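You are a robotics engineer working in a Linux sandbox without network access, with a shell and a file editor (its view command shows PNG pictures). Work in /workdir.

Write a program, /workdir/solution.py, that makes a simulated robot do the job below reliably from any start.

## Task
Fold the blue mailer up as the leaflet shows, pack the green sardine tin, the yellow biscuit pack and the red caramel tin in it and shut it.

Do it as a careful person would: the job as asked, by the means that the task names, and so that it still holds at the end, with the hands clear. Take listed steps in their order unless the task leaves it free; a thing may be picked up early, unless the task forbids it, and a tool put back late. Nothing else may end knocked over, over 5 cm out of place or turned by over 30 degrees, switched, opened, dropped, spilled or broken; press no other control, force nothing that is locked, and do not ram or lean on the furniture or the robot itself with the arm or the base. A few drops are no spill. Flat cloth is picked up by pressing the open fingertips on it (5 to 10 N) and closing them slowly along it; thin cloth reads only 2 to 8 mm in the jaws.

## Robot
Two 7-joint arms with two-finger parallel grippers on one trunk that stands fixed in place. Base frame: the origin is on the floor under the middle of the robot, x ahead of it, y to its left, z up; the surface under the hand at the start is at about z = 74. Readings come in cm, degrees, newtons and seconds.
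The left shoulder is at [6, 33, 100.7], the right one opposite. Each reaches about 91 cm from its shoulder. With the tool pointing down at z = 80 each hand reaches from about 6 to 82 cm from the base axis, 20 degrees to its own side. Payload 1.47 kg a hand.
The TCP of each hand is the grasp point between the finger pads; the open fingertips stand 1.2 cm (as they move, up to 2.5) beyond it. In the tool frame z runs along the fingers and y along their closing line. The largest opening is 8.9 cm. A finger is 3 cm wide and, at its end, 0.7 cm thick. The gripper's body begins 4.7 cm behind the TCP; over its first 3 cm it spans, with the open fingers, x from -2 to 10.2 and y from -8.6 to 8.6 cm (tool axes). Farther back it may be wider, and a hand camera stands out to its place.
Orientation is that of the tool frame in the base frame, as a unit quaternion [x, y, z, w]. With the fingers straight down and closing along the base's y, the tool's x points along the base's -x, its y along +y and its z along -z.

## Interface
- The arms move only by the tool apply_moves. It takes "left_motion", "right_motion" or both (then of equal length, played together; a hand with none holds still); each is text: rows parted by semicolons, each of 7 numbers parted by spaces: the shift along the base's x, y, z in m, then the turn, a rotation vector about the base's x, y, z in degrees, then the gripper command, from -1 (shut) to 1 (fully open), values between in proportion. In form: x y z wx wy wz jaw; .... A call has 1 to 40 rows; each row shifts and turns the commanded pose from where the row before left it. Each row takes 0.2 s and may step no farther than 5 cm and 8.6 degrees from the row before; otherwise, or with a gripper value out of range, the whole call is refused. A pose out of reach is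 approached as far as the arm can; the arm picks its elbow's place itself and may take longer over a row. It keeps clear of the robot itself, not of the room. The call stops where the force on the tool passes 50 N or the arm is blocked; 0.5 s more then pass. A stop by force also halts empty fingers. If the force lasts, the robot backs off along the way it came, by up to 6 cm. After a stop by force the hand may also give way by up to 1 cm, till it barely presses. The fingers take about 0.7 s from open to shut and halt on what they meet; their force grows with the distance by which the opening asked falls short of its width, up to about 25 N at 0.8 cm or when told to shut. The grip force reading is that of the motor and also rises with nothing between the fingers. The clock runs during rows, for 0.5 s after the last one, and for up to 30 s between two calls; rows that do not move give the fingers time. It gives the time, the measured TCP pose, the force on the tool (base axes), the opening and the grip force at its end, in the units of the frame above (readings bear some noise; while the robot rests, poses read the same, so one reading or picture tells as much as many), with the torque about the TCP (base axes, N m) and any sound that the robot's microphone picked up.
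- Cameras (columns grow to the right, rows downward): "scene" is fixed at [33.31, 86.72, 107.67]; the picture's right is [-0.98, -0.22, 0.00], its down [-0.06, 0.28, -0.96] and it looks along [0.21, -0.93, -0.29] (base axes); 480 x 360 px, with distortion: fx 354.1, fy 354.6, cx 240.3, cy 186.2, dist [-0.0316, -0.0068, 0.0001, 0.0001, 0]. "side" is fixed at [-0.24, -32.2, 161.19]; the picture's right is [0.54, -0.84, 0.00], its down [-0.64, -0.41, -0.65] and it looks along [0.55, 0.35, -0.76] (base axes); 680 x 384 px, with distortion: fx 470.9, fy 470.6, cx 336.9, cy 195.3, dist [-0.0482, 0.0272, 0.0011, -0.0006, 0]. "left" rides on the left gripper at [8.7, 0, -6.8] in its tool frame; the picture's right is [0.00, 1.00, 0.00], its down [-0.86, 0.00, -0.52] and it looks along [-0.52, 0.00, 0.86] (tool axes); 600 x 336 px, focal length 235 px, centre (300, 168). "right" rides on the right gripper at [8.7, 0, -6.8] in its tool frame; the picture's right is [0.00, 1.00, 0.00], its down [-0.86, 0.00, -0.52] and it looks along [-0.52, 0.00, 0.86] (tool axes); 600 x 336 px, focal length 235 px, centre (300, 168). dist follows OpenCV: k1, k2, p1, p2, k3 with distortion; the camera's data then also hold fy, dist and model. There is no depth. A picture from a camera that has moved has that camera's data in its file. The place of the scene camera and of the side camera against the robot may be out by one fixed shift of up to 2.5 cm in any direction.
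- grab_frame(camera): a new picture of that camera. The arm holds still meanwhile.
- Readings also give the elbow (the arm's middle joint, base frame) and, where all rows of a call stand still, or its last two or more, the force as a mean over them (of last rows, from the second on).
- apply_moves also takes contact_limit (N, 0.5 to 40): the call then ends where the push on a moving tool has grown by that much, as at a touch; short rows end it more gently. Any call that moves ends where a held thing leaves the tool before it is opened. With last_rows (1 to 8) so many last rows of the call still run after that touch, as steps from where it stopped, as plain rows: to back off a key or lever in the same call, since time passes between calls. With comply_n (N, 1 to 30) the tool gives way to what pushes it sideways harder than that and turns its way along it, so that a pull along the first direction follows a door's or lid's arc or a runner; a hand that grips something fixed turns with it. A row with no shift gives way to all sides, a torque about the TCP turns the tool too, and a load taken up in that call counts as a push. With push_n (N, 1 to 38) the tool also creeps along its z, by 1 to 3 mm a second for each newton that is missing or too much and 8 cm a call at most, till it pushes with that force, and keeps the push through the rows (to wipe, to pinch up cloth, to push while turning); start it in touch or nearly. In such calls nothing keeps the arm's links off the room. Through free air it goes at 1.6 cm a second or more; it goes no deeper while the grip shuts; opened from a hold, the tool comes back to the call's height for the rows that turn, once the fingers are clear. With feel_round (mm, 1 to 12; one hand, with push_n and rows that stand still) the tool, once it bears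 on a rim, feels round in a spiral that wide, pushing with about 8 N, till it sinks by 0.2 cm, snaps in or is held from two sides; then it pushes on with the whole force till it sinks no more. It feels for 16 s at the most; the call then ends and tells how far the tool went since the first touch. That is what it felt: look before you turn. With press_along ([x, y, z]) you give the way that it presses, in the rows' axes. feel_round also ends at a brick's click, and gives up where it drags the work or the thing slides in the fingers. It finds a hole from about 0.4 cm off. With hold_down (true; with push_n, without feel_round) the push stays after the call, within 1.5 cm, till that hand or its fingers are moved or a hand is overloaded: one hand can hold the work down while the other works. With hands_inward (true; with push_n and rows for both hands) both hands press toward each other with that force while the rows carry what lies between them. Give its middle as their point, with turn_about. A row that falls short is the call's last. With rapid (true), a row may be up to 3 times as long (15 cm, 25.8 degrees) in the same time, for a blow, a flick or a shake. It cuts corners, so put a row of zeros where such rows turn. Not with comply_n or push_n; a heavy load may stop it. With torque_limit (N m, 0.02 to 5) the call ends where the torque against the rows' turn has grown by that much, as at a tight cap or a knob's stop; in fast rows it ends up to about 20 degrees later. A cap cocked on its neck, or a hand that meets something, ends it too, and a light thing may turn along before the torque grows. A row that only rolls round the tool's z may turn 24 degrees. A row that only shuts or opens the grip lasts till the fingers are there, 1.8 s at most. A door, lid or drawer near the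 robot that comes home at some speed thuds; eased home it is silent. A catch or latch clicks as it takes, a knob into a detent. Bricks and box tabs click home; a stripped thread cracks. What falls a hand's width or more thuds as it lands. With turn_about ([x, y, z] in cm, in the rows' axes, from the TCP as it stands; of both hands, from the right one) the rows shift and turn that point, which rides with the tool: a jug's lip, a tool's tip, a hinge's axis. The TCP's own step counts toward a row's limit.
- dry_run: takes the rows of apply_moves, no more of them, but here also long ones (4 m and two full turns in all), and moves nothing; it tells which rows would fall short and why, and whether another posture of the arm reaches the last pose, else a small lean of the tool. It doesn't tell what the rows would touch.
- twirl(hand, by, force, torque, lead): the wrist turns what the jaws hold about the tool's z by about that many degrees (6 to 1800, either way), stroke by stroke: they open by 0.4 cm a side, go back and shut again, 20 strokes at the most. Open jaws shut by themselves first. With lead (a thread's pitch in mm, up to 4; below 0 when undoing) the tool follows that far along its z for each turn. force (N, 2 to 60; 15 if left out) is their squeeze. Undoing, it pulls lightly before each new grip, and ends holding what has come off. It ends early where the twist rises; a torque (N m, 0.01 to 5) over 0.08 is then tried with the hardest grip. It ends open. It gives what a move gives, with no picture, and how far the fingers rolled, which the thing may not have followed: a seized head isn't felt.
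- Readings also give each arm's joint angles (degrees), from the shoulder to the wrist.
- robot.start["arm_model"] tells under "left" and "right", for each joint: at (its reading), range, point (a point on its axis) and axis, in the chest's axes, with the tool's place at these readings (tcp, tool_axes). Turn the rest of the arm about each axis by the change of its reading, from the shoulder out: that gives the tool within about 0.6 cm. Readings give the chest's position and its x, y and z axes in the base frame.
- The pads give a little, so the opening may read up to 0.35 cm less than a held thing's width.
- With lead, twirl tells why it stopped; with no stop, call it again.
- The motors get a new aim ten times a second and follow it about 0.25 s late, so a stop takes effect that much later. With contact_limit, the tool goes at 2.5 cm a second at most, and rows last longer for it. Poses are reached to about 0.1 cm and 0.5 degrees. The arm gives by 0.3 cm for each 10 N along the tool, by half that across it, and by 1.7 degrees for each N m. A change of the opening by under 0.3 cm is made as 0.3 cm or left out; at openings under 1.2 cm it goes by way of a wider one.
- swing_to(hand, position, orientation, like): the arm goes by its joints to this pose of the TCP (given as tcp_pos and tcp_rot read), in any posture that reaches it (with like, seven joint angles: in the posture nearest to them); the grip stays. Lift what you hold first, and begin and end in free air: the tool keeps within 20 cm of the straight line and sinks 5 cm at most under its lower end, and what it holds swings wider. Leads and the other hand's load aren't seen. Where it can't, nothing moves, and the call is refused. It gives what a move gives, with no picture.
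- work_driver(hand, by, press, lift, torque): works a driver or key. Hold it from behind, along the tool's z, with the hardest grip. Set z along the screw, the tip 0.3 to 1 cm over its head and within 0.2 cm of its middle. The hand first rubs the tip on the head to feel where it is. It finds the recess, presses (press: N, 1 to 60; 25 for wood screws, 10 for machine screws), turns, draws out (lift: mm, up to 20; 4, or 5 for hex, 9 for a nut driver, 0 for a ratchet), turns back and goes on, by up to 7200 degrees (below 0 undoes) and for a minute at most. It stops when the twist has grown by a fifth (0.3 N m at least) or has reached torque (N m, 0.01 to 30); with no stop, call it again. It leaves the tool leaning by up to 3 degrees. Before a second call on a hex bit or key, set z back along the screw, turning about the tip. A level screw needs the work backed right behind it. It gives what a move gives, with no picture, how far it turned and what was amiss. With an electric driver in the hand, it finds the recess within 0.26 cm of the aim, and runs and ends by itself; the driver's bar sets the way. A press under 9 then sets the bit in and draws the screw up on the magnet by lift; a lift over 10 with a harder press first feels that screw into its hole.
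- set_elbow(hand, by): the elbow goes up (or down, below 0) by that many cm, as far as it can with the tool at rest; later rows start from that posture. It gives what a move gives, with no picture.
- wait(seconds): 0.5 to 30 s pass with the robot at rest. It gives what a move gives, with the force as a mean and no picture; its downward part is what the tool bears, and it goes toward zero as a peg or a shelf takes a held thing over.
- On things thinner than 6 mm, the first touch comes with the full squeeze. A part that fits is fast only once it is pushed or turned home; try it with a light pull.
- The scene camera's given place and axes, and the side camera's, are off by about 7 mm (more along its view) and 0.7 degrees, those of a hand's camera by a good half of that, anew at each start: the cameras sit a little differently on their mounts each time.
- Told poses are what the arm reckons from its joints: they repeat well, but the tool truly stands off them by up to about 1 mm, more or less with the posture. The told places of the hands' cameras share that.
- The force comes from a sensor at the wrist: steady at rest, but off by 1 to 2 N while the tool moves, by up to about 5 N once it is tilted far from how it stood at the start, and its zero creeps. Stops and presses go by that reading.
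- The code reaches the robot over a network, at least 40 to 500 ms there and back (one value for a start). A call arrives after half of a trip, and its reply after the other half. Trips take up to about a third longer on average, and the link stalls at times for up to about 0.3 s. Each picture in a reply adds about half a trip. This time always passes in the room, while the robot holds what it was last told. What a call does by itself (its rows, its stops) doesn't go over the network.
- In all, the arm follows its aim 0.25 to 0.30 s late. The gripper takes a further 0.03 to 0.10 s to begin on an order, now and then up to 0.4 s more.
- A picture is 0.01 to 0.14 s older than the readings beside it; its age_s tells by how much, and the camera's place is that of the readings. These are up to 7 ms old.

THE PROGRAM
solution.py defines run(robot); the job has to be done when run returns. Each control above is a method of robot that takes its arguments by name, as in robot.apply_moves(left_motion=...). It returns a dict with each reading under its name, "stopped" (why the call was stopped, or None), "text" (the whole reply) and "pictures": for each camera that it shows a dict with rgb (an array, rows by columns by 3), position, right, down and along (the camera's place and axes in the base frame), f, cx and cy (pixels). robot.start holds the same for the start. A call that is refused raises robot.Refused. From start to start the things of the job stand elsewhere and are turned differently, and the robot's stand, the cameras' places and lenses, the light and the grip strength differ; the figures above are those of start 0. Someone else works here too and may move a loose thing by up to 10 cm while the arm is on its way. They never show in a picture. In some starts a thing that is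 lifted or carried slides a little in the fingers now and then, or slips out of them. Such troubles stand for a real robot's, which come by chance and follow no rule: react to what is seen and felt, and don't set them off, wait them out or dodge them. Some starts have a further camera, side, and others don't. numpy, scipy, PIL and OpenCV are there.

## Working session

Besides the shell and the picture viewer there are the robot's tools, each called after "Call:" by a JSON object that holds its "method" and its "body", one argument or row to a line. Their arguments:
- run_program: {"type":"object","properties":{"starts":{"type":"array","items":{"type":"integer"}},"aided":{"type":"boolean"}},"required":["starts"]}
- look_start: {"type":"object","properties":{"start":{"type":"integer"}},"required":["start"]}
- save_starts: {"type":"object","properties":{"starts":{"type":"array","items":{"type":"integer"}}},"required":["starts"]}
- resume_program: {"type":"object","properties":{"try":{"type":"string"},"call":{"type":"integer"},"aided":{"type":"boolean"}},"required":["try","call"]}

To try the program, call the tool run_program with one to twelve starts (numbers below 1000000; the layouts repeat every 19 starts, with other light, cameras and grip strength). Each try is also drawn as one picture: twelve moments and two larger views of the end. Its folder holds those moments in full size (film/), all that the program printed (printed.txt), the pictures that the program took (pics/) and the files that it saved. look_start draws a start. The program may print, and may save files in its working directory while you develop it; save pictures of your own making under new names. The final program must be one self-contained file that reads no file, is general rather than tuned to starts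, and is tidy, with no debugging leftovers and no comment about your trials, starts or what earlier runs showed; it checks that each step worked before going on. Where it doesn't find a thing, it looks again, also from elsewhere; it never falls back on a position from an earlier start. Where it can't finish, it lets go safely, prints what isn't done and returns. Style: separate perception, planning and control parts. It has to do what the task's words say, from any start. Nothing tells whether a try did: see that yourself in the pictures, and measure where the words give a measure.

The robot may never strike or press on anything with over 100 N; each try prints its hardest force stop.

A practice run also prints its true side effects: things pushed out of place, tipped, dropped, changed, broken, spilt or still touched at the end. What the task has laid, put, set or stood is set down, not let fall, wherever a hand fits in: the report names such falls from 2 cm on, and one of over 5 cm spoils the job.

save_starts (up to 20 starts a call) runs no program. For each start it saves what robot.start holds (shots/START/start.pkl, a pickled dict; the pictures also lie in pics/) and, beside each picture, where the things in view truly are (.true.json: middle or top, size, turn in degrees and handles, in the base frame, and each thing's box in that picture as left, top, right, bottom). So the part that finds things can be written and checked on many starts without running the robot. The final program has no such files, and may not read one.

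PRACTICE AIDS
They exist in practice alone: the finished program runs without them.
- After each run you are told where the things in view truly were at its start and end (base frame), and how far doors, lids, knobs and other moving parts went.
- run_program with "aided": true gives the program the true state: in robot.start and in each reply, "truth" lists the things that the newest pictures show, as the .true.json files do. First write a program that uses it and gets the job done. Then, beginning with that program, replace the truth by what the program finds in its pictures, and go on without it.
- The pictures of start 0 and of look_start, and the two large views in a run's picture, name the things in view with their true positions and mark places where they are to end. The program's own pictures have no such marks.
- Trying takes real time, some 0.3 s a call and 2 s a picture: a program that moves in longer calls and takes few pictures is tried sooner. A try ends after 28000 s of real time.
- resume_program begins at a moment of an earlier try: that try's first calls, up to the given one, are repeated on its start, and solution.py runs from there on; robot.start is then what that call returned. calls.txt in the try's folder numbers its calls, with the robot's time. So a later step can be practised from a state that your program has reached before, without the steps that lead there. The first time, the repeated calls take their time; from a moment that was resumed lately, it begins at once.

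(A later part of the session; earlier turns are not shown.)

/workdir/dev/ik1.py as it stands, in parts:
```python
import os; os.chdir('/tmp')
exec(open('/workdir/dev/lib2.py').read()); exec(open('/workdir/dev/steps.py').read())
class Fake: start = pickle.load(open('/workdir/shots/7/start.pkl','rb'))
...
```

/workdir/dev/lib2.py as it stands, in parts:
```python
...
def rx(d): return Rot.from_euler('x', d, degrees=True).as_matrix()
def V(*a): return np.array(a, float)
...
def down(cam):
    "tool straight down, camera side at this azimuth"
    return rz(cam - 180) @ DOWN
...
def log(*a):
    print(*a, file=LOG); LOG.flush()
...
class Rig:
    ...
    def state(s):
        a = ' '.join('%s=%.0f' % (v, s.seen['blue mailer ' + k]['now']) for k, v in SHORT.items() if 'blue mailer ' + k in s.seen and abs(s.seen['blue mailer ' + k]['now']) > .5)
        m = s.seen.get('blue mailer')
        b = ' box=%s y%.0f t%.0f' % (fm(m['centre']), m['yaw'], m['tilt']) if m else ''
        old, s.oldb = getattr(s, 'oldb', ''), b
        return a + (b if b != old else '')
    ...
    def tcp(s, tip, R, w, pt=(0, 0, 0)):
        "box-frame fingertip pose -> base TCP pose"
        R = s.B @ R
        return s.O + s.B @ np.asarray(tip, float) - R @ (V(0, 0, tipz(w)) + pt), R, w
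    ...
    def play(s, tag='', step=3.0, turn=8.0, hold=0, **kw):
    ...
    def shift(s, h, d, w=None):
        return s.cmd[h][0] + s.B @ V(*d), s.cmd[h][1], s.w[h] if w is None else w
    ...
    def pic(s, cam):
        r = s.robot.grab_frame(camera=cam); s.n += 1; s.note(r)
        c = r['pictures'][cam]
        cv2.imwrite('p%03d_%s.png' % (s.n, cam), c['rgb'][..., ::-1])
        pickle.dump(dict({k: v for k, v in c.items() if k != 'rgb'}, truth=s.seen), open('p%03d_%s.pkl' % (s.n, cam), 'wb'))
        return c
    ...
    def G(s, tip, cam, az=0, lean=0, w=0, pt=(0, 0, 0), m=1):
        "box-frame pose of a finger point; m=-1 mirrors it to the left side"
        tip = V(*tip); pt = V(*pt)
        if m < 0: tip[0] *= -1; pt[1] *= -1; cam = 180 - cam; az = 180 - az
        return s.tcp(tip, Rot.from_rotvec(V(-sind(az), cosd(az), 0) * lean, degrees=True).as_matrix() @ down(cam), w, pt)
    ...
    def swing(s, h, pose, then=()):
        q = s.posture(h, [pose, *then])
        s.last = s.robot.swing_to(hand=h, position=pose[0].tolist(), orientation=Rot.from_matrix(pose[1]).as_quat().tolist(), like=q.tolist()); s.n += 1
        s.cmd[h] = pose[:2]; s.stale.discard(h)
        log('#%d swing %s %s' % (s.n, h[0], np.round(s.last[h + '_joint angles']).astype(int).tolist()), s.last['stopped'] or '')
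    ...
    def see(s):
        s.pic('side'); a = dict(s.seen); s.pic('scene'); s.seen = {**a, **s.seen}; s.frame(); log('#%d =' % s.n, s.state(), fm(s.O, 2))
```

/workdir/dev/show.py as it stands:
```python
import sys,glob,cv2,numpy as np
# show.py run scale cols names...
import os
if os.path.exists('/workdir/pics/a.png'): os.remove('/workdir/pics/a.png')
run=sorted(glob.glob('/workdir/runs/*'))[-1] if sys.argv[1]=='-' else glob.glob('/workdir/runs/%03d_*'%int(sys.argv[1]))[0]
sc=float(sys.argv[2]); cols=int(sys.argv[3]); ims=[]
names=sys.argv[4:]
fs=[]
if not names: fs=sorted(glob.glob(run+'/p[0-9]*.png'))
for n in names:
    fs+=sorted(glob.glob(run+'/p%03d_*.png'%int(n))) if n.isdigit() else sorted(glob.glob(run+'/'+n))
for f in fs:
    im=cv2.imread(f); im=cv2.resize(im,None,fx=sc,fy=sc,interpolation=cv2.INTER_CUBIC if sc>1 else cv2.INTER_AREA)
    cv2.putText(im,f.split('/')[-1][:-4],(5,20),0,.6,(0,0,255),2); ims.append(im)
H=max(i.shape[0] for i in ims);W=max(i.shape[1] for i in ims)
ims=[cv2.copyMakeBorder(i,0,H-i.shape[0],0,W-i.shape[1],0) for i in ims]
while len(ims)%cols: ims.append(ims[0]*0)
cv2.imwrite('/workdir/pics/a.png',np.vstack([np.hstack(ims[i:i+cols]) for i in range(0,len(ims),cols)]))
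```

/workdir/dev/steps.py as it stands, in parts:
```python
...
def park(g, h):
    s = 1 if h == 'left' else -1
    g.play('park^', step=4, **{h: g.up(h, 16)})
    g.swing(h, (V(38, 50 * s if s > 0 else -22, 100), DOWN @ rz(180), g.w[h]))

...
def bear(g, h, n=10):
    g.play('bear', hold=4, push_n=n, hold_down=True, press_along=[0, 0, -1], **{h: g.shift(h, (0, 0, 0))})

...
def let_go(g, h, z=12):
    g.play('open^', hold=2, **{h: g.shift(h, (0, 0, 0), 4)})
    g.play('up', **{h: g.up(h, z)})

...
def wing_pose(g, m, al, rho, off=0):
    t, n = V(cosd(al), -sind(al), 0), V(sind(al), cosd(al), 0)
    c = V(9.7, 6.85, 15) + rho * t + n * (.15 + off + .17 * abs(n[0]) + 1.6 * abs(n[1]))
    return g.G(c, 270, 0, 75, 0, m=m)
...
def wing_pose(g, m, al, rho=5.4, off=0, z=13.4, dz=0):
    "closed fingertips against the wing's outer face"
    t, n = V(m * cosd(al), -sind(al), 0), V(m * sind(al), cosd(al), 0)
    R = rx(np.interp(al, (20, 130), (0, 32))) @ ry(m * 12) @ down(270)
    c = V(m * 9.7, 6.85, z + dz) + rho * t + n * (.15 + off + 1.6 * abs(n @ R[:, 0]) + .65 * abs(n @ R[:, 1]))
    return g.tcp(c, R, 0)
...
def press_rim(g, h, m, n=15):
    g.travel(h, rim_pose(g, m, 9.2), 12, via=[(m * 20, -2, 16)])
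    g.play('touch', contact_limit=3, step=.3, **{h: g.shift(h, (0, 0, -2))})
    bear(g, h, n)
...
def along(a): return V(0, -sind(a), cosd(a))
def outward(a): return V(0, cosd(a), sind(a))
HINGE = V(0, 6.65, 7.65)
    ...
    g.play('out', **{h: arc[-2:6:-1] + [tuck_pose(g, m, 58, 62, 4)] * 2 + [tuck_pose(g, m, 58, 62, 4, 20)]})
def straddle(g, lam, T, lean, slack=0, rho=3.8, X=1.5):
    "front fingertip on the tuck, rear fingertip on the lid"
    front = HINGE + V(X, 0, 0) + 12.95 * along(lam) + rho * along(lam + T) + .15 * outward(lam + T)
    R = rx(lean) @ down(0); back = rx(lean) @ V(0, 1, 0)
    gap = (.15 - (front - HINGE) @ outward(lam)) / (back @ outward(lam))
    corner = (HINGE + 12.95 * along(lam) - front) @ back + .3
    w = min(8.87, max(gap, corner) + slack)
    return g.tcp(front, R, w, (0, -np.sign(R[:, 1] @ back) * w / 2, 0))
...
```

```bash
cd /workdir; ./L 330 | sed -E 's/(F|B|[lr][fb]e|[lr][oti])=[0-9]+ //g'
```

```text
#343 = lw=88 rw=16 box=(45.5,17.0,74.1) y-93 t0 (45.47,17.00,74.00)
[-35.9, 72.3, 93.9, 120.4, -72.9, 84.5, -139.3] [2.2, 7.3, -5.6, 138.1, 27.8, 42.2, 54.5]
#346 = L=-1 lw=88 rw=16 (45.47,17.00,74.00)
#348 touch t=683 l:(-11.5,.1,7.6) e(-.02,.08,.87) f(-.2,-.4,1.4) | lw=88 rw=16 
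#349 bear t=685 l:(-11.5,.1,7.5) e(.02,.07,-.13) f(1.4,-4.6,16.2) | lw=87 rw=16 
#351 = lw=87 rw=16 (45.46,17.01,74.00)
#353 swing r [2, 15, 3, 128, 95, 85, 6] 
#354 in t=695 r:(5.9,5.8,24.5) e(-.07,-.08,.04) f(-1.4,-.5,.4) l:f(1,-3,14) | L=2 T=8 lw=88 rw=16 
#355 tuck t=698 r:(6.0,3.3,22.8) e(-.04,-.03,.18) f(-.4,-1.9,4.2) l:f(1,-3,14) | L=2 T=55 lw=88 rw=16 
#356 tuck t=700 r:(6.0,3.2,18.9) e(-.03,-.04,.01) f(-1.6,-1.9,.5) l:f(1,-3,14) | L=1 T=113 lw=88 rw=-18 
#358 out t=704 r:(20.1,3.4,22.8) e(.05,-.01,.05) f(-.4,.2,.4) l:f(1,-3,15) | L=1 T=59 lw=88 rw=-3 box=(45.6,17.0,74.1) y-93 t0 
#360 = L=1 T=59 lw=88 rw=-3 (45.57,17.00,74.00)
#361 swing r [17, -2, 17, 113, 1, 69, -144] 
#363 in t=714 r:(14.9,11.2,13.4) e(-.00,.06,.04) f(.2,.8,.1) l:f(1,-3,16) | L=1 lw=88 rw=-3 
#364 wing t=719 r:(4.8,5.2,13.5) e(.07,.04,.09) f(1.6,-1.1,1.4) l:f(-1,3,15) | L=-3 T=60 lw=95 rw=163 box=(46.1,17.3,74.1) y-93 t0 
#365 out t=724 r:(20.0,5.9,19.5) e(.06,.09,.07) f(-.2,.3,-.1) l:f(-1,3,15) | L=-2 T=59 lw=93 rw=87 
#367 = L=-2 T=59 lw=93 rw=87 (46.13,17.30,74.00)
#369 swing r [39, 12, 1, 89, 0, 79, 132] 
#370 over t=736 r:(1.6,7.3,24.8) e(.12,-.81,.64) f(.2,.1,.4) l:f(-1,3,15) | L=-1 T=59 lw=92 rw=87 ['right hand out of reach, approached as far as the arm can: row 7 (row 7: the arm is stretched; short by 1.0 cm and 0.0 degrees)']
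HALT
```

```bash
cd /workdir; python3 - <<'E'
s=open('dev/steps.py').read()
i=s.index('def straddle')
s=s[:i]+'''def straddle(g, lam, T, lean, slack=0, rho=3.8, X=-1.5):
    "front fingertip on the tuck, rear fingertip on the lid"
    front = HINGE + V(X, 0, 0) + 12.95 * along(lam) + rho * along(lam + T) + .15 * outward(lam + T)
    R = rx(lean) @ down(180); back = rx(lean) @ V(0, 1, 0)
    gap = (.15 - (front - HINGE) @ outward(lam)) / (back @ outward(lam))
    corner = (HINGE + 12.95 * along(lam) - front) @ back + .3
    w = min(8.87, max(gap, corner) + slack)
    return g.tcp(front, R, w, (0, -np.sign(R[:, 1] @ back) * w / 2, 0))
def lid_press(g, lam, s, lean=0, w=8.87, X=-1.5):
    R = rx(lean) @ down(180)
    return g.tcp(HINGE + V(X, 0, 0) + s * along(lam) + .15 * outward(lam), R, w, (0, np.sign(R[1, 1]) * w / 2, 0))
def shut(g, h='left'):
    path = [(0, 25, 0, 4), (0, 55, 0, 2.8), (2, 70, 0, 2), (5, 85, 0, 1.6), (10, 98, 0, 1), (20, 108, 0, .3), (30, 113, 0, 0), (40, 116, 3, 0), (50, 116, 8, 0), (56, 116, 11, 0), (62, 115, 14, 0), (68, 108, 17, 0)]
    way = [straddle(g, *p) for p in path]
    g.play('up^', **{h: g.G((-18, -3, 27), 180, w=7)})
    g.play('over', **{h: [g.G((-1.5, 4, 28), 180, w=7), way[0]]})
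    for i in range(1, len(way), 2): g.play('shut', step=1, **{h: way[i:i + 2]}); g.pic('scene'); log('     ', g.state(), round(way[i][2], 1))
    g.play('free', step=1, **{h: [lid_press(g, 69, 7.2, 8, 7.5), lid_press(g, 70, 7.2)]})
    for lam in (76, 82, 87, 90, 92): g.play('home', step=.5, **{h: lid_press(g, lam, 7.2)})
    g.see()
    g.play('off', step=1, **{h: g.shift(h, (0, 0, 5))})
    g.see()
'''
open('dev/steps.py','w').write(s)
E
./X <<'E'
def main(robot):
    g = Rig(robot, 367); g.see()
    g.play('off', left=[g.shift('left', (-.3, 0, 1.5)), g.shift('left', (-5, 0, 8))])
    g.see()
    g.swing('right', g.G((22, 0, 16), 0, 0, 18))
    press_rim(g, 'right', 1, 20)
    g.see()
    shut(g)
E
```

```text
(no output)
```

Call:
{"method": "resume_program", "body": {
  "try": "054_start7",
  "call": 367,
  "aided": true
}}

```text
start 7: the program ran to its end; ended at 785 s after 36 calls; force stops 5, the hardest at 57 N; side effects: gift mailer right roll is still touched; picture: runs/055_start7/film.png
truly, at the start (base frame, cm): blue mailer middle [53.8, 21.2, 74.1], turned -96.0 degrees; green sardine tin middle [47.0, -22.1, 76.0], turned -68.0 degrees; blue mailer inside top [54.2, 21.2, 74.3], turned -96.0 degrees; yellow biscuit pack middle [55.8, -18.5, 76.0], turned -68.0 degrees; red caramel tin middle [64.4, -15.0, 76.0], turned -68.0 degrees; blue mailer front wall middle [43.5, 22.4, 74.1], turned to 0.0 degrees (shut 90.0, open 0.0); blue mailer right front ear middle [42.2, 8.9, 74.1], turned to -0.0 degrees (shut 90.0, open 0.0); goods board middle [56.2, -18.3, 74.5], turned -68.0 degrees; blue mailer right outer wall middle [52.3, 6.7, 74.1], turned to 0.0 degrees (shut 90.0, open 0.0); blue mailer right wall top middle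 [51.8, 2.7, 74.1], turned to 0.0 degrees (shut 90.0, open 0.0); blue mailer right inner wall middle [51.4, -1.3, 74.1], turned to 0.0 degrees (shut 90.0, open 0.0); blue mailer left front ear middle [45.1, 35.8, 74.1], turned to -0.0 degrees (shut 90.0, open 0.0); blue mailer back wall middle [64.2, 20.1, 74.1], turned to -0.0 degrees (shut 90.0, open 0.0); blue mailer right back ear middle [62.6, 6.7, 74.1], turned to 0.0 degrees (shut 90.0, open 0.0); blue mailer left outer wall middle [55.4, 35.8, 74.1], turned to 0.0 degrees (shut 90.0, open 0.0); blue mailer left wall top middle [55.8, 39.8, 74.1], turned to 0.0 degrees (shut 90.0, open 0.0)
truly, at the end (base frame, cm): blue mailer middle [45.3, 17.6, 74.1], turned -83.0 degrees; blue mailer inside top [45.7, 17.6, 74.3], turned -83.0 degrees; yellow biscuit pack middle [45.0, 23.3, 75.3], turned 5.0 degrees; red caramel tin middle [42.9, 11.9, 75.3], turned 7.0 degrees; blue mailer tuck flap middle [44.4, 17.5, 94.3], turned to 67.9 degrees (shut 90.0, open 0.0); blue mailer right wall top middle [46.5, 7.2, 81.7], turned to 77.4 degrees (shut 90.0, open 0.0); blue mailer right outer wall middle [46.6, 6.8, 77.9], turned to 89.8 degrees (shut 90.0, open 0.0); blue mailer right lid wing middle [48.3, 7.8, 87.0], turned to 82.2 degrees (shut 90.0, open 0.0); blue mailer right inner wall middle [46.5, 7.5, 78.1], turned to 101.9 degrees (shut 90.0, open 0.0); blue mailer right back ear middle [50.1, 7.6, 77.7], turned to 89.6 degrees (shut 90.0, open 0.0); blue mailer right front ear middle [42.9, 6.7, 77.8], turned to 89.6 degrees (shut 90.0, open 0.0); blue mailer lid middle [49.8, 18.1, 87.8], turned to 16.8 degrees (shut 90.0, open 0.0); blue mailer left lid wing middle [45.9, 27.5, 87.0], turned to 88.9 degrees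 (shut 90.0, open 0.0); blue mailer left wall top middle [44.0, 28.0, 81.7], turned to 77.7 degrees (shut 90.0, open 0.0); blue mailer back wall middle [51.8, 18.4, 77.9], turned to 91.0 degrees (shut 90.0, open 0.0); blue mailer front wall middle [38.7, 16.8, 77.9], turned to 89.6 degrees (shut 90.0, open 0.0)
truly, parts that move: blue mailer front wall turns from 90 (shut) to 0 (open) degrees: 0 at the start, 0 to 89.6 on the way, 89.6 at the end; blue mailer right front ear turns from 90 (shut) to 0 (open) degrees: -0 at the start, -0 to 90 on the way, 89.6 at the end; blue mailer right outer wall turns from 90 (shut) to 0 (open) degrees: 0 at the start, 0 to 90.3 on the way, 89.8 at the end; blue mailer right wall top turns from 90 (shut) to 0 (open) degrees: 0 at the start, 0 to 77.9 on the way, 77.4 at the end; blue mailer right inner wall turns from 90 (shut) to 0 (open) degrees: 0 at the start, 0 to 101.9 on the way, 101.9 at the end; blue mailer left front ear turns from 90 (shut) to 0 (open) degrees: -0 at the start, -0 to -0 on the way, -0 at the end; blue mailer back wall turns from 90 (shut) to 0 (open) degrees: -0 at the start, -0 to 91 on the way, 91 at the end; blue mailer right back ear turns from 90 (shut) to 0 (open) degrees: 0 at the start, 0 to 90 on the way, 89.6 at the end
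```

```bash
cd /workdir; ./L 330 | sed -E 's/(F|B|[lr][fb]e|[lr][oti])=[0-9]+ //g'; python3 dev/show.py - .8 4 'p*scene.png'
```

```text
#369 = L=-2 T=59 lw=93 box=(46.7,17.0,74.1) y-89 t0 (46.68,17.00,74.00)
#370 off t=728 l:(-16.6,-.4,14.3) e(.07,-.78,-1.05) f(.6,-.0,-.1) | L=-1 T=59 lw=89 
#372 = L=-1 lw=89 (46.70,17.00,74.00)
#373 swing r [20, 2, 8, 125, 22, 47, 103] 
#375 touch t=740 r:(11.5,.1,7.4) e(-.02,.09,.73) f(.0,.4,.9) | lw=89 box=(46.7,17.2,74.1) y-89 t0 
#376 bear t=742 r:(11.3,.2,7.4) e(-.24,.13,-.17) f(4.4,-6.2,19.9) | lw=89 box=(46.8,17.2,74.1) y-89 t0 
#378 = lw=89 (46.84,17.24,74.00)
#380 over t=748 l:(-1.4,8.0,24.1) e(.08,-.03,.00) f(.9,.1,-.6) r:f(4,-6,20) | lw=89 
#381 shut t=749 l:(-1.5,5.5,22.0) e(.03,-.06,.08) f(.2,.7,.5) r:f(3,-5,19) | lw=89 
 L=2 T=74 lw=89 rw=82 6.1
#383 shut t=752 l:(-1.5,3.2,19.6) e(-.00,-.03,.19) f(-.1,.9,2.7) r:f(3,-5,19) | L=7 T=97 lw=89 rw=83 
 L=7 T=97 lw=89 rw=83 5.7
#385 shut t=754 l:(-1.5,.4,17.0) e(-.00,.39,.99) f(-.5,5.0,12.1) r:f(5,-11,20) | L=22 T=106 lw=89 rw=87 
 L=23 T=106 lw=89 rw=87 4.4
#387 shut t=758 l:(-1.4,-.5,15.1) e(.12,1.25,2.32) f(-3.2,13.4,26.6) r:f(6,-15,19) | L=29 T=113 lw=89 rw=88 box=(46.9,17.3,74.1) y-88 t0 
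 L=29 T=113 lw=89 rw=88 4.5
#389 shut t=760 l:(-1.2,-.6,13.9) e(.29,1.71,3.11) f(-3.8,17.6,36.3) r:f(7,-16,18) | L=30 T=118 lw=89 rw=88 
 L=31 T=118 lw=89 rw=88 5.1
#391 shut t=763 l:(-1.1,-.9,13.3) e(.36,1.88,3.39) f(-5.1,19.1,39.5) r:f(7,-17,19) | L=31 T=107 lw=89 rw=88 
 L=31 T=107 lw=89 rw=88 6.1
#393 free t=766 l:(-1.2,-1.6,14.1) e(.29,2.73,3.83) f(-.9,5.8,3.0) r:f(2,-6,21) | L=28 T=68 lw=89 rw=88 box=(46.5,17.3,74.1) y-85 t0 ['stopped in row 3 (left hand): the arm was blocked; the commanded pose is now the measured one']
#394 home t=769 l:(-1.1,-2.3,13.4) e(.39,2.25,3.85) f(-1.1,.4,2.6) r:f(1,0,4) | L=27 T=75 lw=89 rw=87 box=(45.9,17.4,74.1) y-85 t0 ['stopped in row 11 (left hand): the force on the tool passed its limit at 53 N (the readings are from after the stop); the commanded pose is now the measu
#395 home t=772 l:(-1.0,-2.2,13.0) e(.43,2.42,4.16) f(-.2,.3,3.4) r:f(-0,1,4) | L=28 T=79 lw=89 rw=87 box=(45.7,17.4,74.2) y-84 t0 ['stopped in row 11 (left hand): the force on the tool passed its limit at 55 N (the readings are from after the stop); the commanded pose is now the measu
#396 home t=775 l:(-1.0,-2.4,12.9) e(.45,2.34,4.70) f(-.7,.0,3.6) | L=29 T=79 lw=89 rw=87 box=(45.6,17.4,74.1) y-85 t0 ['stopped in row 10 (left hand): the force on the tool passed its limit at 57 N (the readings are from after the stop); the commanded pose is now the measured one']
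#397 home t=778 l:(-1.0,-2.4,12.9) e(.48,2.37,5.04) f(-.6,-.8,3.6) r:f(0,1,2) | L=29 T=79 lw=89 rw=87 box=(45.6,17.4,74.1) y-84 t0 ['stopped in row 10 (left hand): the force on the tool passed its limit at 55 N (the readings are from after the stop); the commanded pose is now the measu
#398 home t=781 l:(-1.0,-2.3,12.8) e(.47,2.45,5.17) f(.2,-.6,3.3) r:f(-0,1,2) | L=31 T=79 lw=89 rw=87 box=(45.7,17.4,74.1) y-85 t0 ['stopped in row 10 (left hand): the force on the tool passed its limit at 56 N (the readings are from after the stop); the commanded pose is now the measu
#400 = L=30 T=79 lw=89 rw=87 box=(45.8,17.4,74.1) y-85 t0 (45.78,17.39,74.00)
#401 off t=784 l:(-.9,-1.4,17.5) e(.04,-.15,-.26) f(.4,.1,-.6) r:f(-0,1,3) | L=17 T=68 lw=89 rw=82 box=(45.3,17.6,74.1) y-83 t0 
#403 = L=17 T=68 lw=89 rw=82 (45.30,17.58,74.00)
```

View /workdir/pics/a.png

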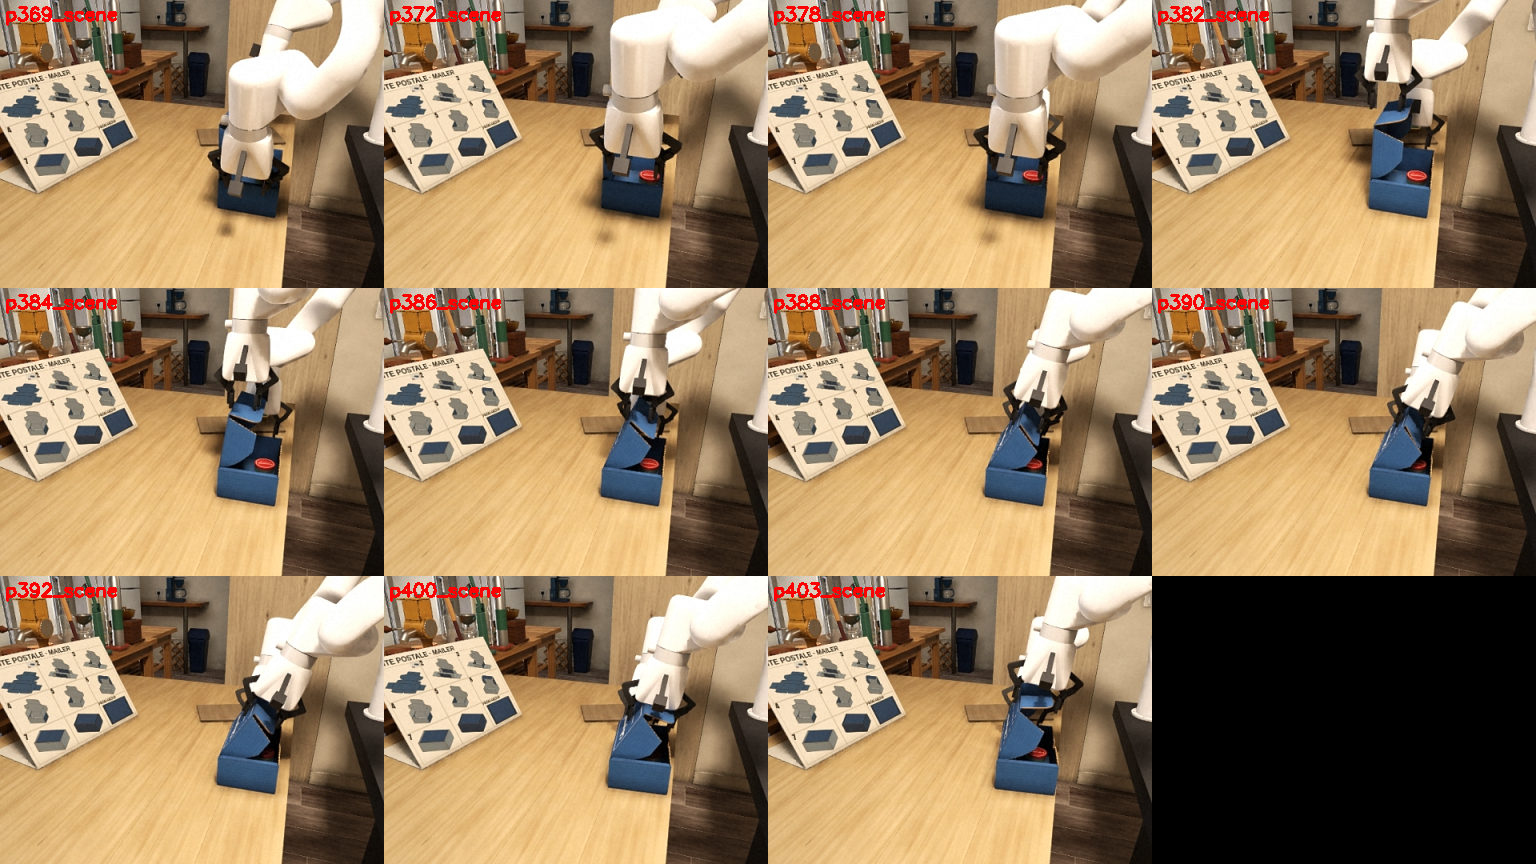

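```bash
cd /workdir; python3 - <<'E'
import pickle,numpy as np,glob
from scipy.spatial.transform import Rotation as Rot
for n in ('378_scene','388_scene','390_scene'):
    T=pickle.load(open(glob.glob('runs/055*/p%s.pkl'%n)[0],'rb'))['truth']
    b=T['blue mailer back wall']; f=T['blue mailer front wall']
    O=(np.array(b['pivot'])+f['pivot'])/2; O[2]=74; ey=np.array(b['pivot'])-f['pivot']; ey/=np.linalg.norm(ey); B=np.c_[np.cross(ey,[0,0,1]),ey,[0,0,1]]
    print(n)
    for k,t in T.items():
        if 'pivot' in t: print('  %-30s piv %s ctr %s %.1f'%(k[12:],(B.T@(t['pivot']-O)).round(2),(B.T@(t['centre']-O)).round(2),t['now']))
E
```

```text
378_scene
  right wall top                 piv [1.085e+01 1.000e-02 7.700e+00] ctr [1.045e+01 1.000e-02 7.700e+00] 77.7
  right outer wall               piv [1.085e+01 1.000e-02 1.000e-01] ctr [1.085e+01 1.000e-02 3.900e+00] 90.3
  right inner wall               piv [10.15  0.02  7.8 ] ctr [10.15  0.02  4.1 ] 101.6
  right back ear                 piv [10.5   6.71  4.  ] ctr [10.54  3.71  3.8 ] 90.0
  left lid wing                  piv [-9.7   6.77 14.  ] ctr [-9.76  3.97 14.2 ] 89.0
  left wall top                  piv [-1.085e+01 -1.000e-02  7.700e+00] ctr [-1.045e+01 -1.000e-02  7.700e+00] 78.2
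  left outer wall                piv [-1.085e+01 -1.000e-02  2.000e-01] ctr [-1.085e+01 -1.000e-02  3.900e+00] 89.7
  left inner wall                piv [-10.15  -0.02   7.8 ] ctr [-10.15  -0.02   4.1 ] 101.2
  front wall                     piv [ 0.   -6.65  0.1 ] ctr [ 0.   -6.65  3.9 ] 89.6
  back wall                      piv [-0.    6.65  0.1 ] ctr [-0.    6.65  3.9 ] 89.0Traceback (most recent call last):
  File "<stdin>", line 5, in <module>
KeyError: 'blue mailer back wall'
```

```bash
cd /workdir; python3 - <<'E'
s=open('dev/steps.py').read()
s=s.replace("X=-1.5","X=0").replace("g.G((-1.5, 4, 28), 180, w=7)","g.G((0, 4, 28), 180, w=7)")
s=s.replace("g.play('shut', step=1, **{h: way[i:i + 2]}); g.pic('scene'); log('     ', g.state(), round(way[i][2], 1))","g.play('shut', step=1, contact_limit=14, **{h: way[i:i + 2]}); g.pic('scene'); log('     ', g.state(), round(way[i][2], 1)); assert not g.last['stopped'] or 'left the tool' in g.last['stopped']")
open('dev/steps.py','w').write(s)
E
./X <<'E'
def main(robot):
    g = Rig(robot, 367); g.see()
    g.play('off', left=[g.shift('left', (-.3, 0, 1.5)), g.shift('left', (-5, -5, 8))])
    g.see()
    g.play('go^', left=[g.G((-14, -9, 14), 180, w=5), g.G((-6, -6.9, 10), 180, w=5), g.G((-6, -6.9, 4.6), 180, w=5)])
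    g.play('pinch', hold=2, left=[g.G((-6, -6.65, 4.6), 180, w=2.5), g.G((-6, -6.65, 4.6), 180, w=0)]); bear(g, 'left')
    g.see()
    h, m = 'right', 1
    for top, hold in ((176, 0), (186, 0), (186, 20)):
        arc = [wing_pose(g, m, al, 4.8) for al in np.linspace(70, top, 10)]
        g.play('in^', right=wing_pose(g, m, 70, 4.8, 2))
        g.play('wing', step=1.2, right=arc)
        if hold: robot.wait(seconds=hold); g.n += 1
        g.play('out', step=1.5, right=arc[-2:1:-2] + [wing_pose(g, m, 85, 4.5, 2), wing_pose(g, m, 70, 4.5, 8, dz=6)]); g.pic('right')
    robot.wait(seconds=30); g.n += 1; g.pic('right'); log(g.state())
    let_go(g, 'left', 14); park(g, 'right'); g.see()
    shut(g)
E
```

```text
(no output)
```

Call:
{"method": "resume_program", "body": {
  "try": "054_start7",
  "call": 367,
  "aided": true
}}

```text
start 7: the program ran to its end; ended at 865 s after 56 calls; force stops 0; side effects: none; picture: runs/056_start7/film.png
truly, at the start (base frame, cm): blue mailer middle [53.8, 21.2, 74.1], turned -96.0 degrees; green sardine tin middle [47.0, -22.1, 76.0], turned -68.0 degrees; blue mailer inside top [54.2, 21.2, 74.3], turned -96.0 degrees; yellow biscuit pack middle [55.8, -18.5, 76.0], turned -68.0 degrees; red caramel tin middle [64.4, -15.0, 76.0], turned -68.0 degrees; blue mailer front wall middle [43.5, 22.4, 74.1], turned to 0.0 degrees (shut 90.0, open 0.0); blue mailer right front ear middle [42.2, 8.9, 74.1], turned to -0.0 degrees (shut 90.0, open 0.0); goods board middle [56.2, -18.3, 74.5], turned -68.0 degrees; blue mailer right outer wall middle [52.3, 6.7, 74.1], turned to 0.0 degrees (shut 90.0, open 0.0); blue mailer right wall top middle [51.8, 2.7, 74.1], turned to 0.0 degrees (shut 90.0, open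 0.0); blue mailer right inner wall middle [51.4, -1.3, 74.1], turned to 0.0 degrees (shut 90.0, open 0.0); blue mailer left front ear middle [45.1, 35.8, 74.1], turned to -0.0 degrees (shut 90.0, open 0.0); blue mailer back wall middle [64.2, 20.1, 74.1], turned to -0.0 degrees (shut 90.0, open 0.0); blue mailer right back ear middle [62.6, 6.7, 74.1], turned to 0.0 degrees (shut 90.0, open 0.0); blue mailer left outer wall middle [55.4, 35.8, 74.1], turned to 0.0 degrees (shut 90.0, open 0.0); blue mailer left wall top middle [55.8, 39.8, 74.1], turned to 0.0 degrees (shut 90.0, open 0.0)
truly, at the end (base frame, cm): green sardine tin middle [50.0, -26.9, 76.0], turned -74.0 degrees; red caramel tin middle [44.1, 11.8, 75.3], turned 1.0 degrees; blue mailer lid middle [47.0, 17.1, 81.5], turned to 90.1 degrees (shut 90.0, open 0.0); blue mailer tuck flap middle [40.6, 17.0, 78.0], turned to 89.5 degrees (shut 90.0, open 0.0); blue mailer front wall middle [40.3, 17.0, 77.9], turned to 89.2 degrees (shut 90.0, open 0.0); blue mailer right wall top middle [47.1, 6.6, 81.7], turned to 77.6 degrees (shut 90.0, open 0.0); blue mailer left wall top middle [46.9, 27.6, 81.7], turned to 78.1 degrees (shut 90.0, open 0.0); blue mailer right lid wing middle [47.1, 7.9, 78.7], turned to 100.2 degrees (shut 90.0, open 0.0); blue mailer left lid wing middle [46.9, 26.8, 78.7], turned to 89.2 degrees (shut 90.0, open 0.0); blue mailer right front ear middle [43.4, 6.6, 77.8], turned to 89.6 degrees (shut 90.0, open 0.0); blue mailer right inner wall middle [47.1, 7.0, 78.1], turned to 101.7 degrees (shut 90.0, open 0.0); blue mailer back wall middle [53.6, 17.2, 77.9], turned to 91.0 degrees (shut 90.0, open 0.0); blue mailer right outer wall middle [47.1, 6.3, 77.9], turned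 to 89.8 degrees (shut 90.0, open 0.0); blue mailer left outer wall middle [46.9, 28.0, 77.9], turned to 89.7 degrees (shut 90.0, open 0.0); blue mailer right back ear middle [50.7, 6.6, 77.7], turned to 89.6 degrees (shut 90.0, open 0.0); goods board middle [56.2, -18.3, 74.5], turned -68.0 degrees
truly, parts that move: blue mailer front wall turns from 90 (shut) to 0 (open) degrees: 0 at the start, 0 to 90.7 on the way, 89.2 at the end; blue mailer right front ear turns from 90 (shut) to 0 (open) degrees: -0 at the start, -0 to 89.6 on the way, 89.6 at the end; blue mailer right outer wall turns from 90 (shut) to 0 (open) degrees: 0 at the start, 0 to 89.8 on the way, 89.8 at the end; blue mailer right wall top turns from 90 (shut) to 0 (open) degrees: 0 at the start, 0 to 77.7 on the way, 77.6 at the end; blue mailer right inner wall turns from 90 (shut) to 0 (open) degrees: 0 at the start, 0 to 101.7 on the way, 101.7 at the end; blue mailer left front ear turns from 90 (shut) to 0 (open) degrees: -0 at the start, -0 to -0 on the way, -0 at the end; blue mailer back wall turns from 90 (shut) to 0 (open) degrees: -0 at the start, -0 to 91 on the way, 91 at the end; blue mailer right back ear turns from 90 (shut) to 0 (open) degrees: 0 at the start, 0 to 89.6 on the way, 89.6 at the end
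```

```bash
cd /workdir; ./L 230 | sed -E 's/(F|B|[lr][fb]e|[lr][oti])=[0-9]+ //g'; python3 dev/show.py - .8 4 'p*scene.png'
```

```text
#369 = L=-2 T=59 lw=93 rw=75 box=(46.7,17.0,74.1) y-89 t0 (46.67,17.00,74.00)
#370 off t=728 l:(-16.6,-5.5,14.2) e(.10,-.82,-1.15) f(.2,.1,-.4) | T=59 lw=89 rw=75 
#372 = T=59 lw=89 rw=75 (46.74,17.00,74.00)
#374 pinch t=734 l:(-6.0,-6.6,4.7) e(.01,.09,.16) f(-1.1,-.1,2.8) | L=-1 lw=89 rw=75 box=(46.8,17.0,74.2) y-89 t0 
#375 bear t=736 l:(-6.0,-6.5,4.7) e(.01,.12,.15) f(-.8,-2.9,9.7) | L=-1 lw=89 rw=75 
#377 = L=-1 lw=89 rw=75 (46.77,17.05,74.00)
#379 wing t=742 r:(5.1,5.0,13.4) e(.04,.04,.02) f(1.5,-1.1,.9) l:f(-0,-1,9) | L=-4 T=60 rw=163 box=(46.9,17.1,74.1) y-89 t0 
#380 out t=746 r:(20.0,5.9,19.4) e(-.01,.10,-.05) f(-.1,.1,.2) l:f(-2,-1,9) | L=-1 lw=89 rw=88 box=(46.9,17.1,74.2) y-89 t0 
#383 wing t=752 r:(4.7,5.8,13.5) e(-.05,.06,.07) f(1.5,-1.2,1.7) l:f(1,-1,10) | L=-6 T=63 rw=167 box=(47.0,17.1,74.1) y-89 t0 
#384 out t=756 r:(19.9,5.9,19.3) e(-.02,.07,-.06) f(-.2,.4,.3) l:f(-1,-1,9) | L=-1 lw=89 rw=93 box=(46.9,17.1,74.1) y-89 t0 
#387 wing t=762 r:(4.7,5.9,13.4) e(-.01,.14,-.02) f(1.7,-.8,1.2) l:f(-2,-2,11) | L=-6 T=64 rw=168 box=(47.0,17.2,74.1) y-89 t0 
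#389 out t=787 r:(20.0,5.9,19.4) e(.01,.11,-.03) f(-.4,.3,-.1) l:f(-1,-1,9) | L=-1 lw=89 rw=100 box=(46.9,17.1,74.1) y-89 t0 
L=-1 lw=89 rw=100 box=(46.9,17.1,74.2) y-89 t0
#394 up t=822 l:(-5.9,-6.7,11.6) e(-.00,-.02,.04) f(.5,.3,-1.0) | L=-1 T=59 lw=89 rw=100 box=(46.9,17.1,74.1) y-89 t0 
#396 swing r [18, -27, 1, 137, 0, 70, 18] 
#398 = L=-1 T=59 lw=89 rw=100 (46.93,17.12,74.00)
#400 over t=835 l:(-.0,8.1,24.1) e(-.04,.03,-.04) f(-.1,.3,-.3) | L=-1 T=54 lw=89 rw=100 
#401 shut t=837 l:(-.1,5.6,21.9) e(-.06,.01,.04) f(.6,.3,.5) | L=3 T=69 lw=89 rw=100 
 L=3 T=69 lw=89 rw=100 6.1
#403 shut t=840 l:(-.1,3.2,19.5) e(-.12,.00,.15) f(-1.0,.3,2.4) | L=10 T=94 lw=89 rw=100 
 L=10 T=94 lw=89 rw=100 5.7
#405 shut t=844 l:(-.0,-.1,16.1) e(-.01,-.01,.13) f(-.4,-.8,3.6) | L=27 T=111 lw=89 rw=100 
 L=27 T=111 lw=89 rw=100 4.4
#407 shut t=847 l:(.0,-1.9,12.9) e(-.00,.01,.25) f(-.9,-1.8,5.0) | L=46 T=114 lw=89 rw=100 box=(46.9,17.1,74.1) y-90 t0 
 L=46 T=114 lw=89 rw=100 4.5
#409 shut t=849 l:(.0,-2.5,10.8) e(.02,-.05,.17) f(-1.0,-1.2,3.4) | L=59 T=108 lw=89 rw=100 box=(47.3,17.1,74.1) y-90 t0 
 L=59 T=108 lw=89 rw=100 5.1
#411 shut t=852 l:(.0,-2.8,9.7) e(-.01,.10,.12) f(-.6,.4,3.5) | L=66 T=104 lw=89 rw=100 box=(47.4,17.1,74.1) y-90 t0 
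 L=66 T=104 lw=89 rw=100 6.1
#413 free t=854 l:(-.0,-4.4,10.4) e(-.05,.10,.13) f(-.3,.9,2.9) | L=66 T=104 lw=89 rw=100 box=(47.0,17.1,74.1) y-89 t0 
#414 home t=855 l:(-.0,-4.7,9.7) e(-.03,.08,.19) f(.4,.6,2.7) | L=72 T=102 lw=89 rw=100 
#415 home t=856 l:(-.0,-4.9,8.9) e(-.02,.03,.10) f(1.2,.2,2.3) | L=79 T=98 lw=89 rw=100 
#416 home t=858 l:(-.0,-5.0,8.2) e(-.03,-.02,-.03) f(.2,.1,1.4) | L=86 T=94 lw=89 rw=100 
#417 home t=859 l:(-.0,-5.0,7.9) e(-.03,.01,.05) f(.3,.2,2.2) | L=88 T=92 lw=89 rw=100 
#418 home t=860 l:(-.0,-5.0,7.6) e(-.04,-.01,.06) f(.4,-.3,1.9) | L=90 T=90 lw=89 rw=100 
#420 = L=90 T=90 lw=89 rw=100 (47.03,17.10,74.00)
#421 off t=864 l:(-.0,-5.1,12.5) e(.02,-.01,-.08) f(.6,-.1,-.7) | L=90 T=90 lw=89 rw=100 
#423 = L=90 T=90 lw=89 rw=100 (47.03,17.10,74.00)
```

View /workdir/pics/a.png

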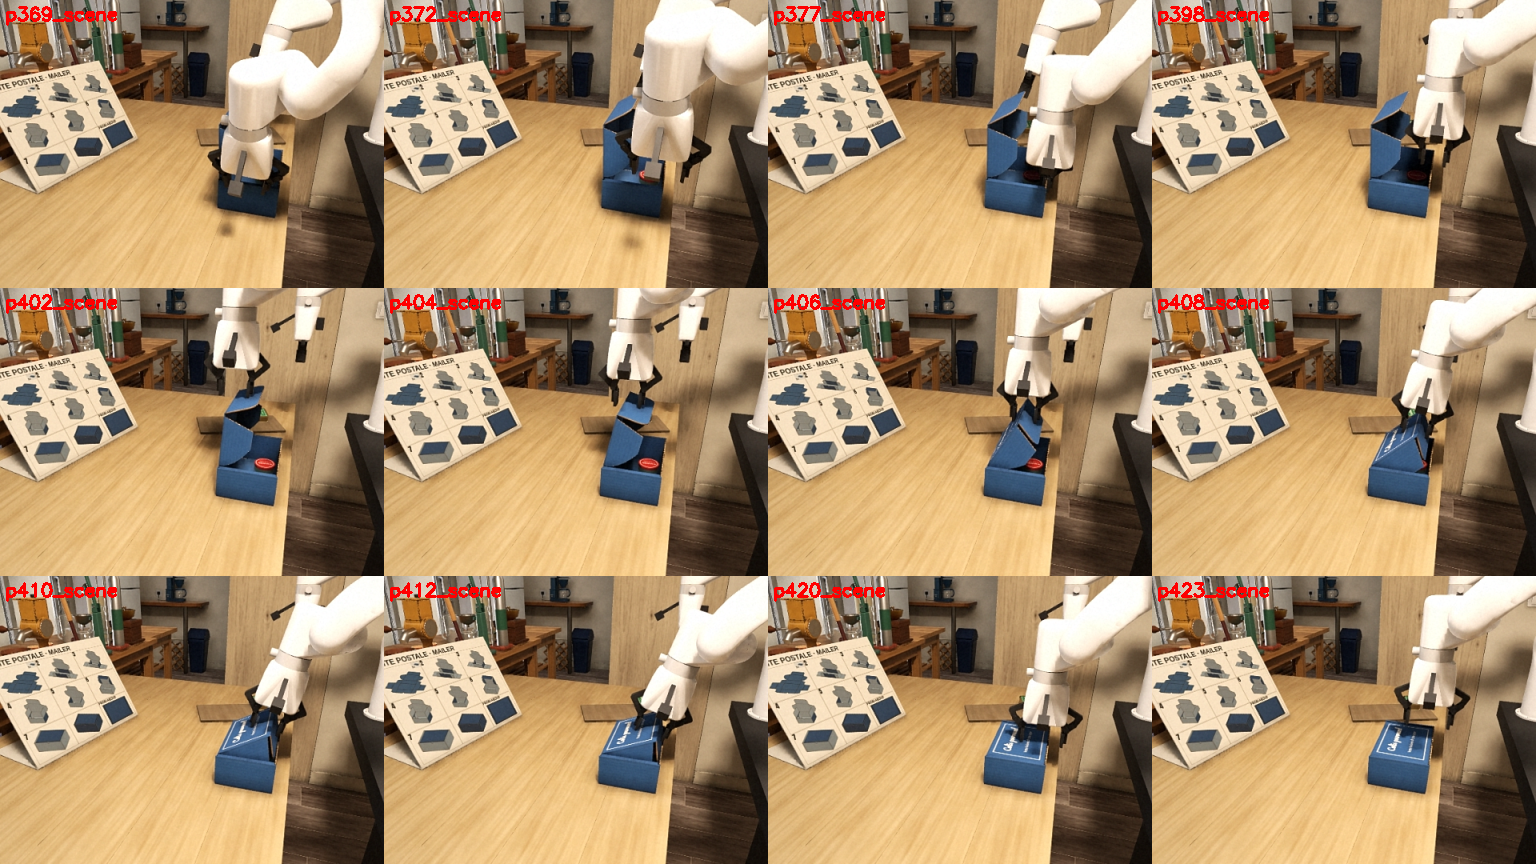

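View /workdir/pics/blank2.png

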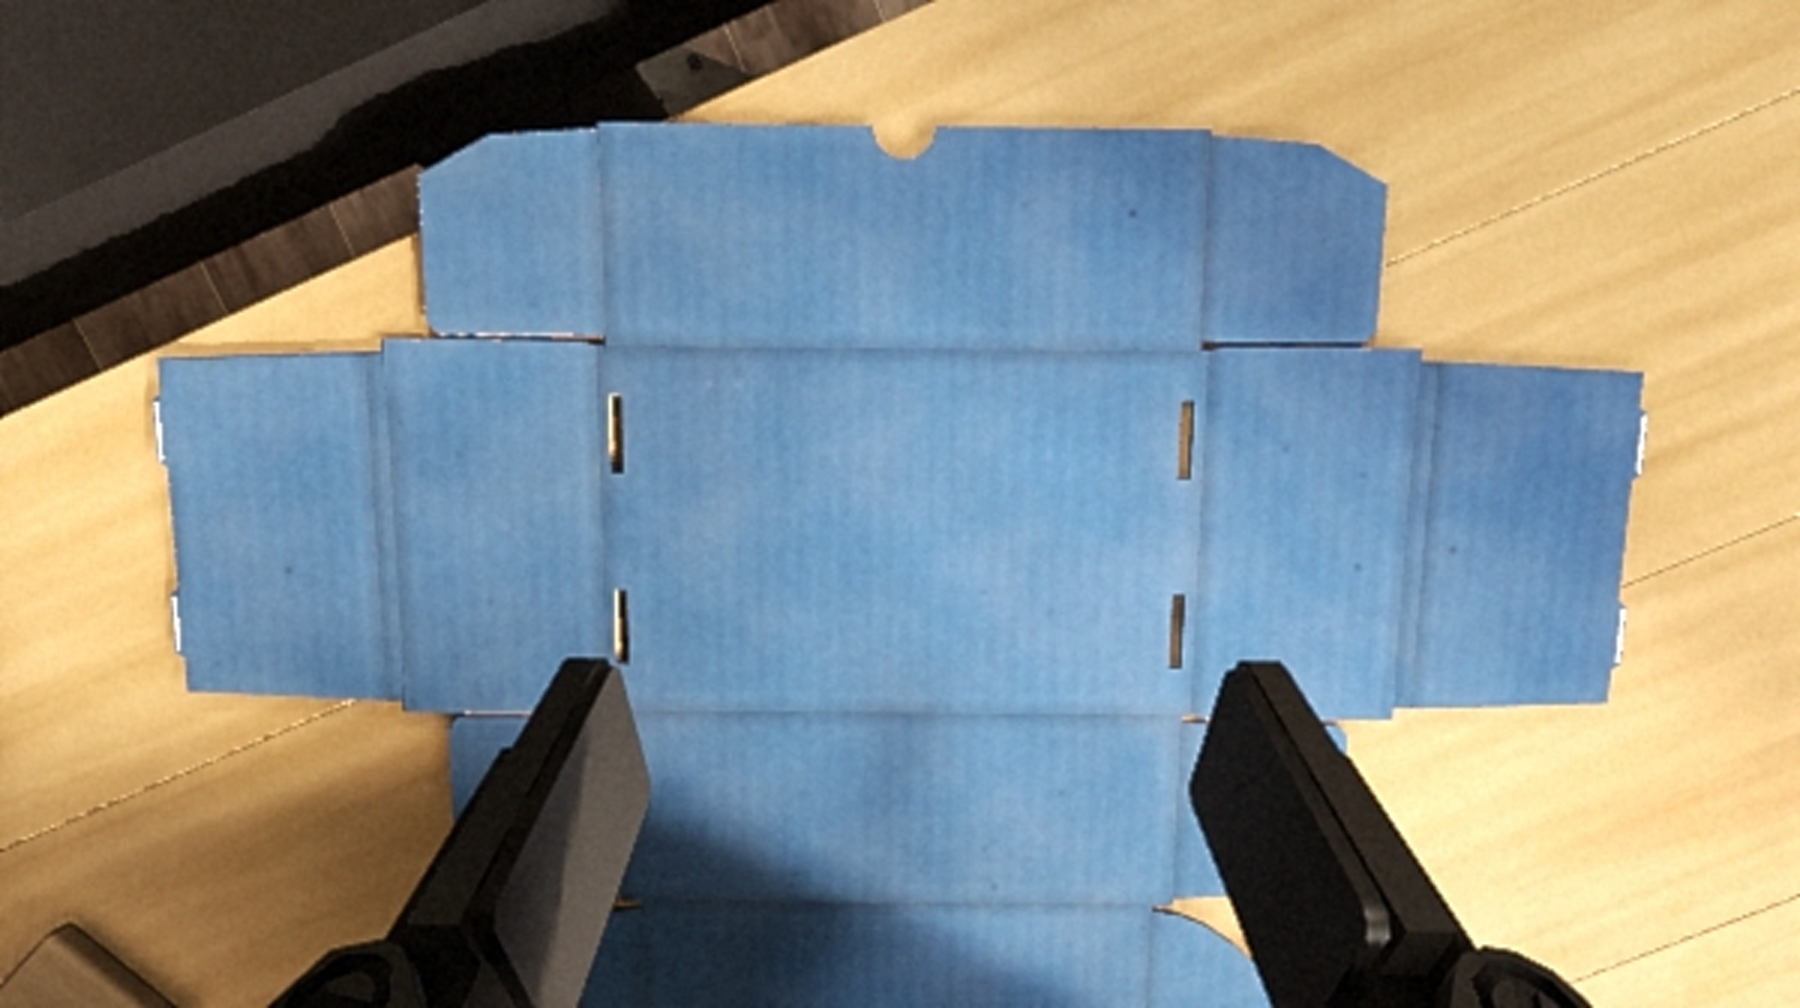

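```bash
cd /workdir; python3 - <<'E'
import pickle,json,glob,numpy as np
for s in range(19):
    st=pickle.load(open(f'shots/{s}/start.pkl','rb'))
    T={t['name']:t for f in glob.glob(f'shots/{s}/pics/*.true.json') for t in json.load(open(f))}
    c=st['pictures']['left']; c2=st['pictures']['right']
    print(s,T['blue mailer']['foot_top_z'],np.round(st['left_tcp_pos']),np.round(st['right_tcp_pos']),np.round(st['chest position'],1),c['rgb'].shape,round(c['f']),round(c2['f']),c.get('dist'),list(st['pictures'])[3:])
print(c.keys(), st.keys())
E
```

```text
Traceback (most recent call last):
  File "<stdin>", line 4, in <module>
TypeError: string indices must be integers, not 'str'
```

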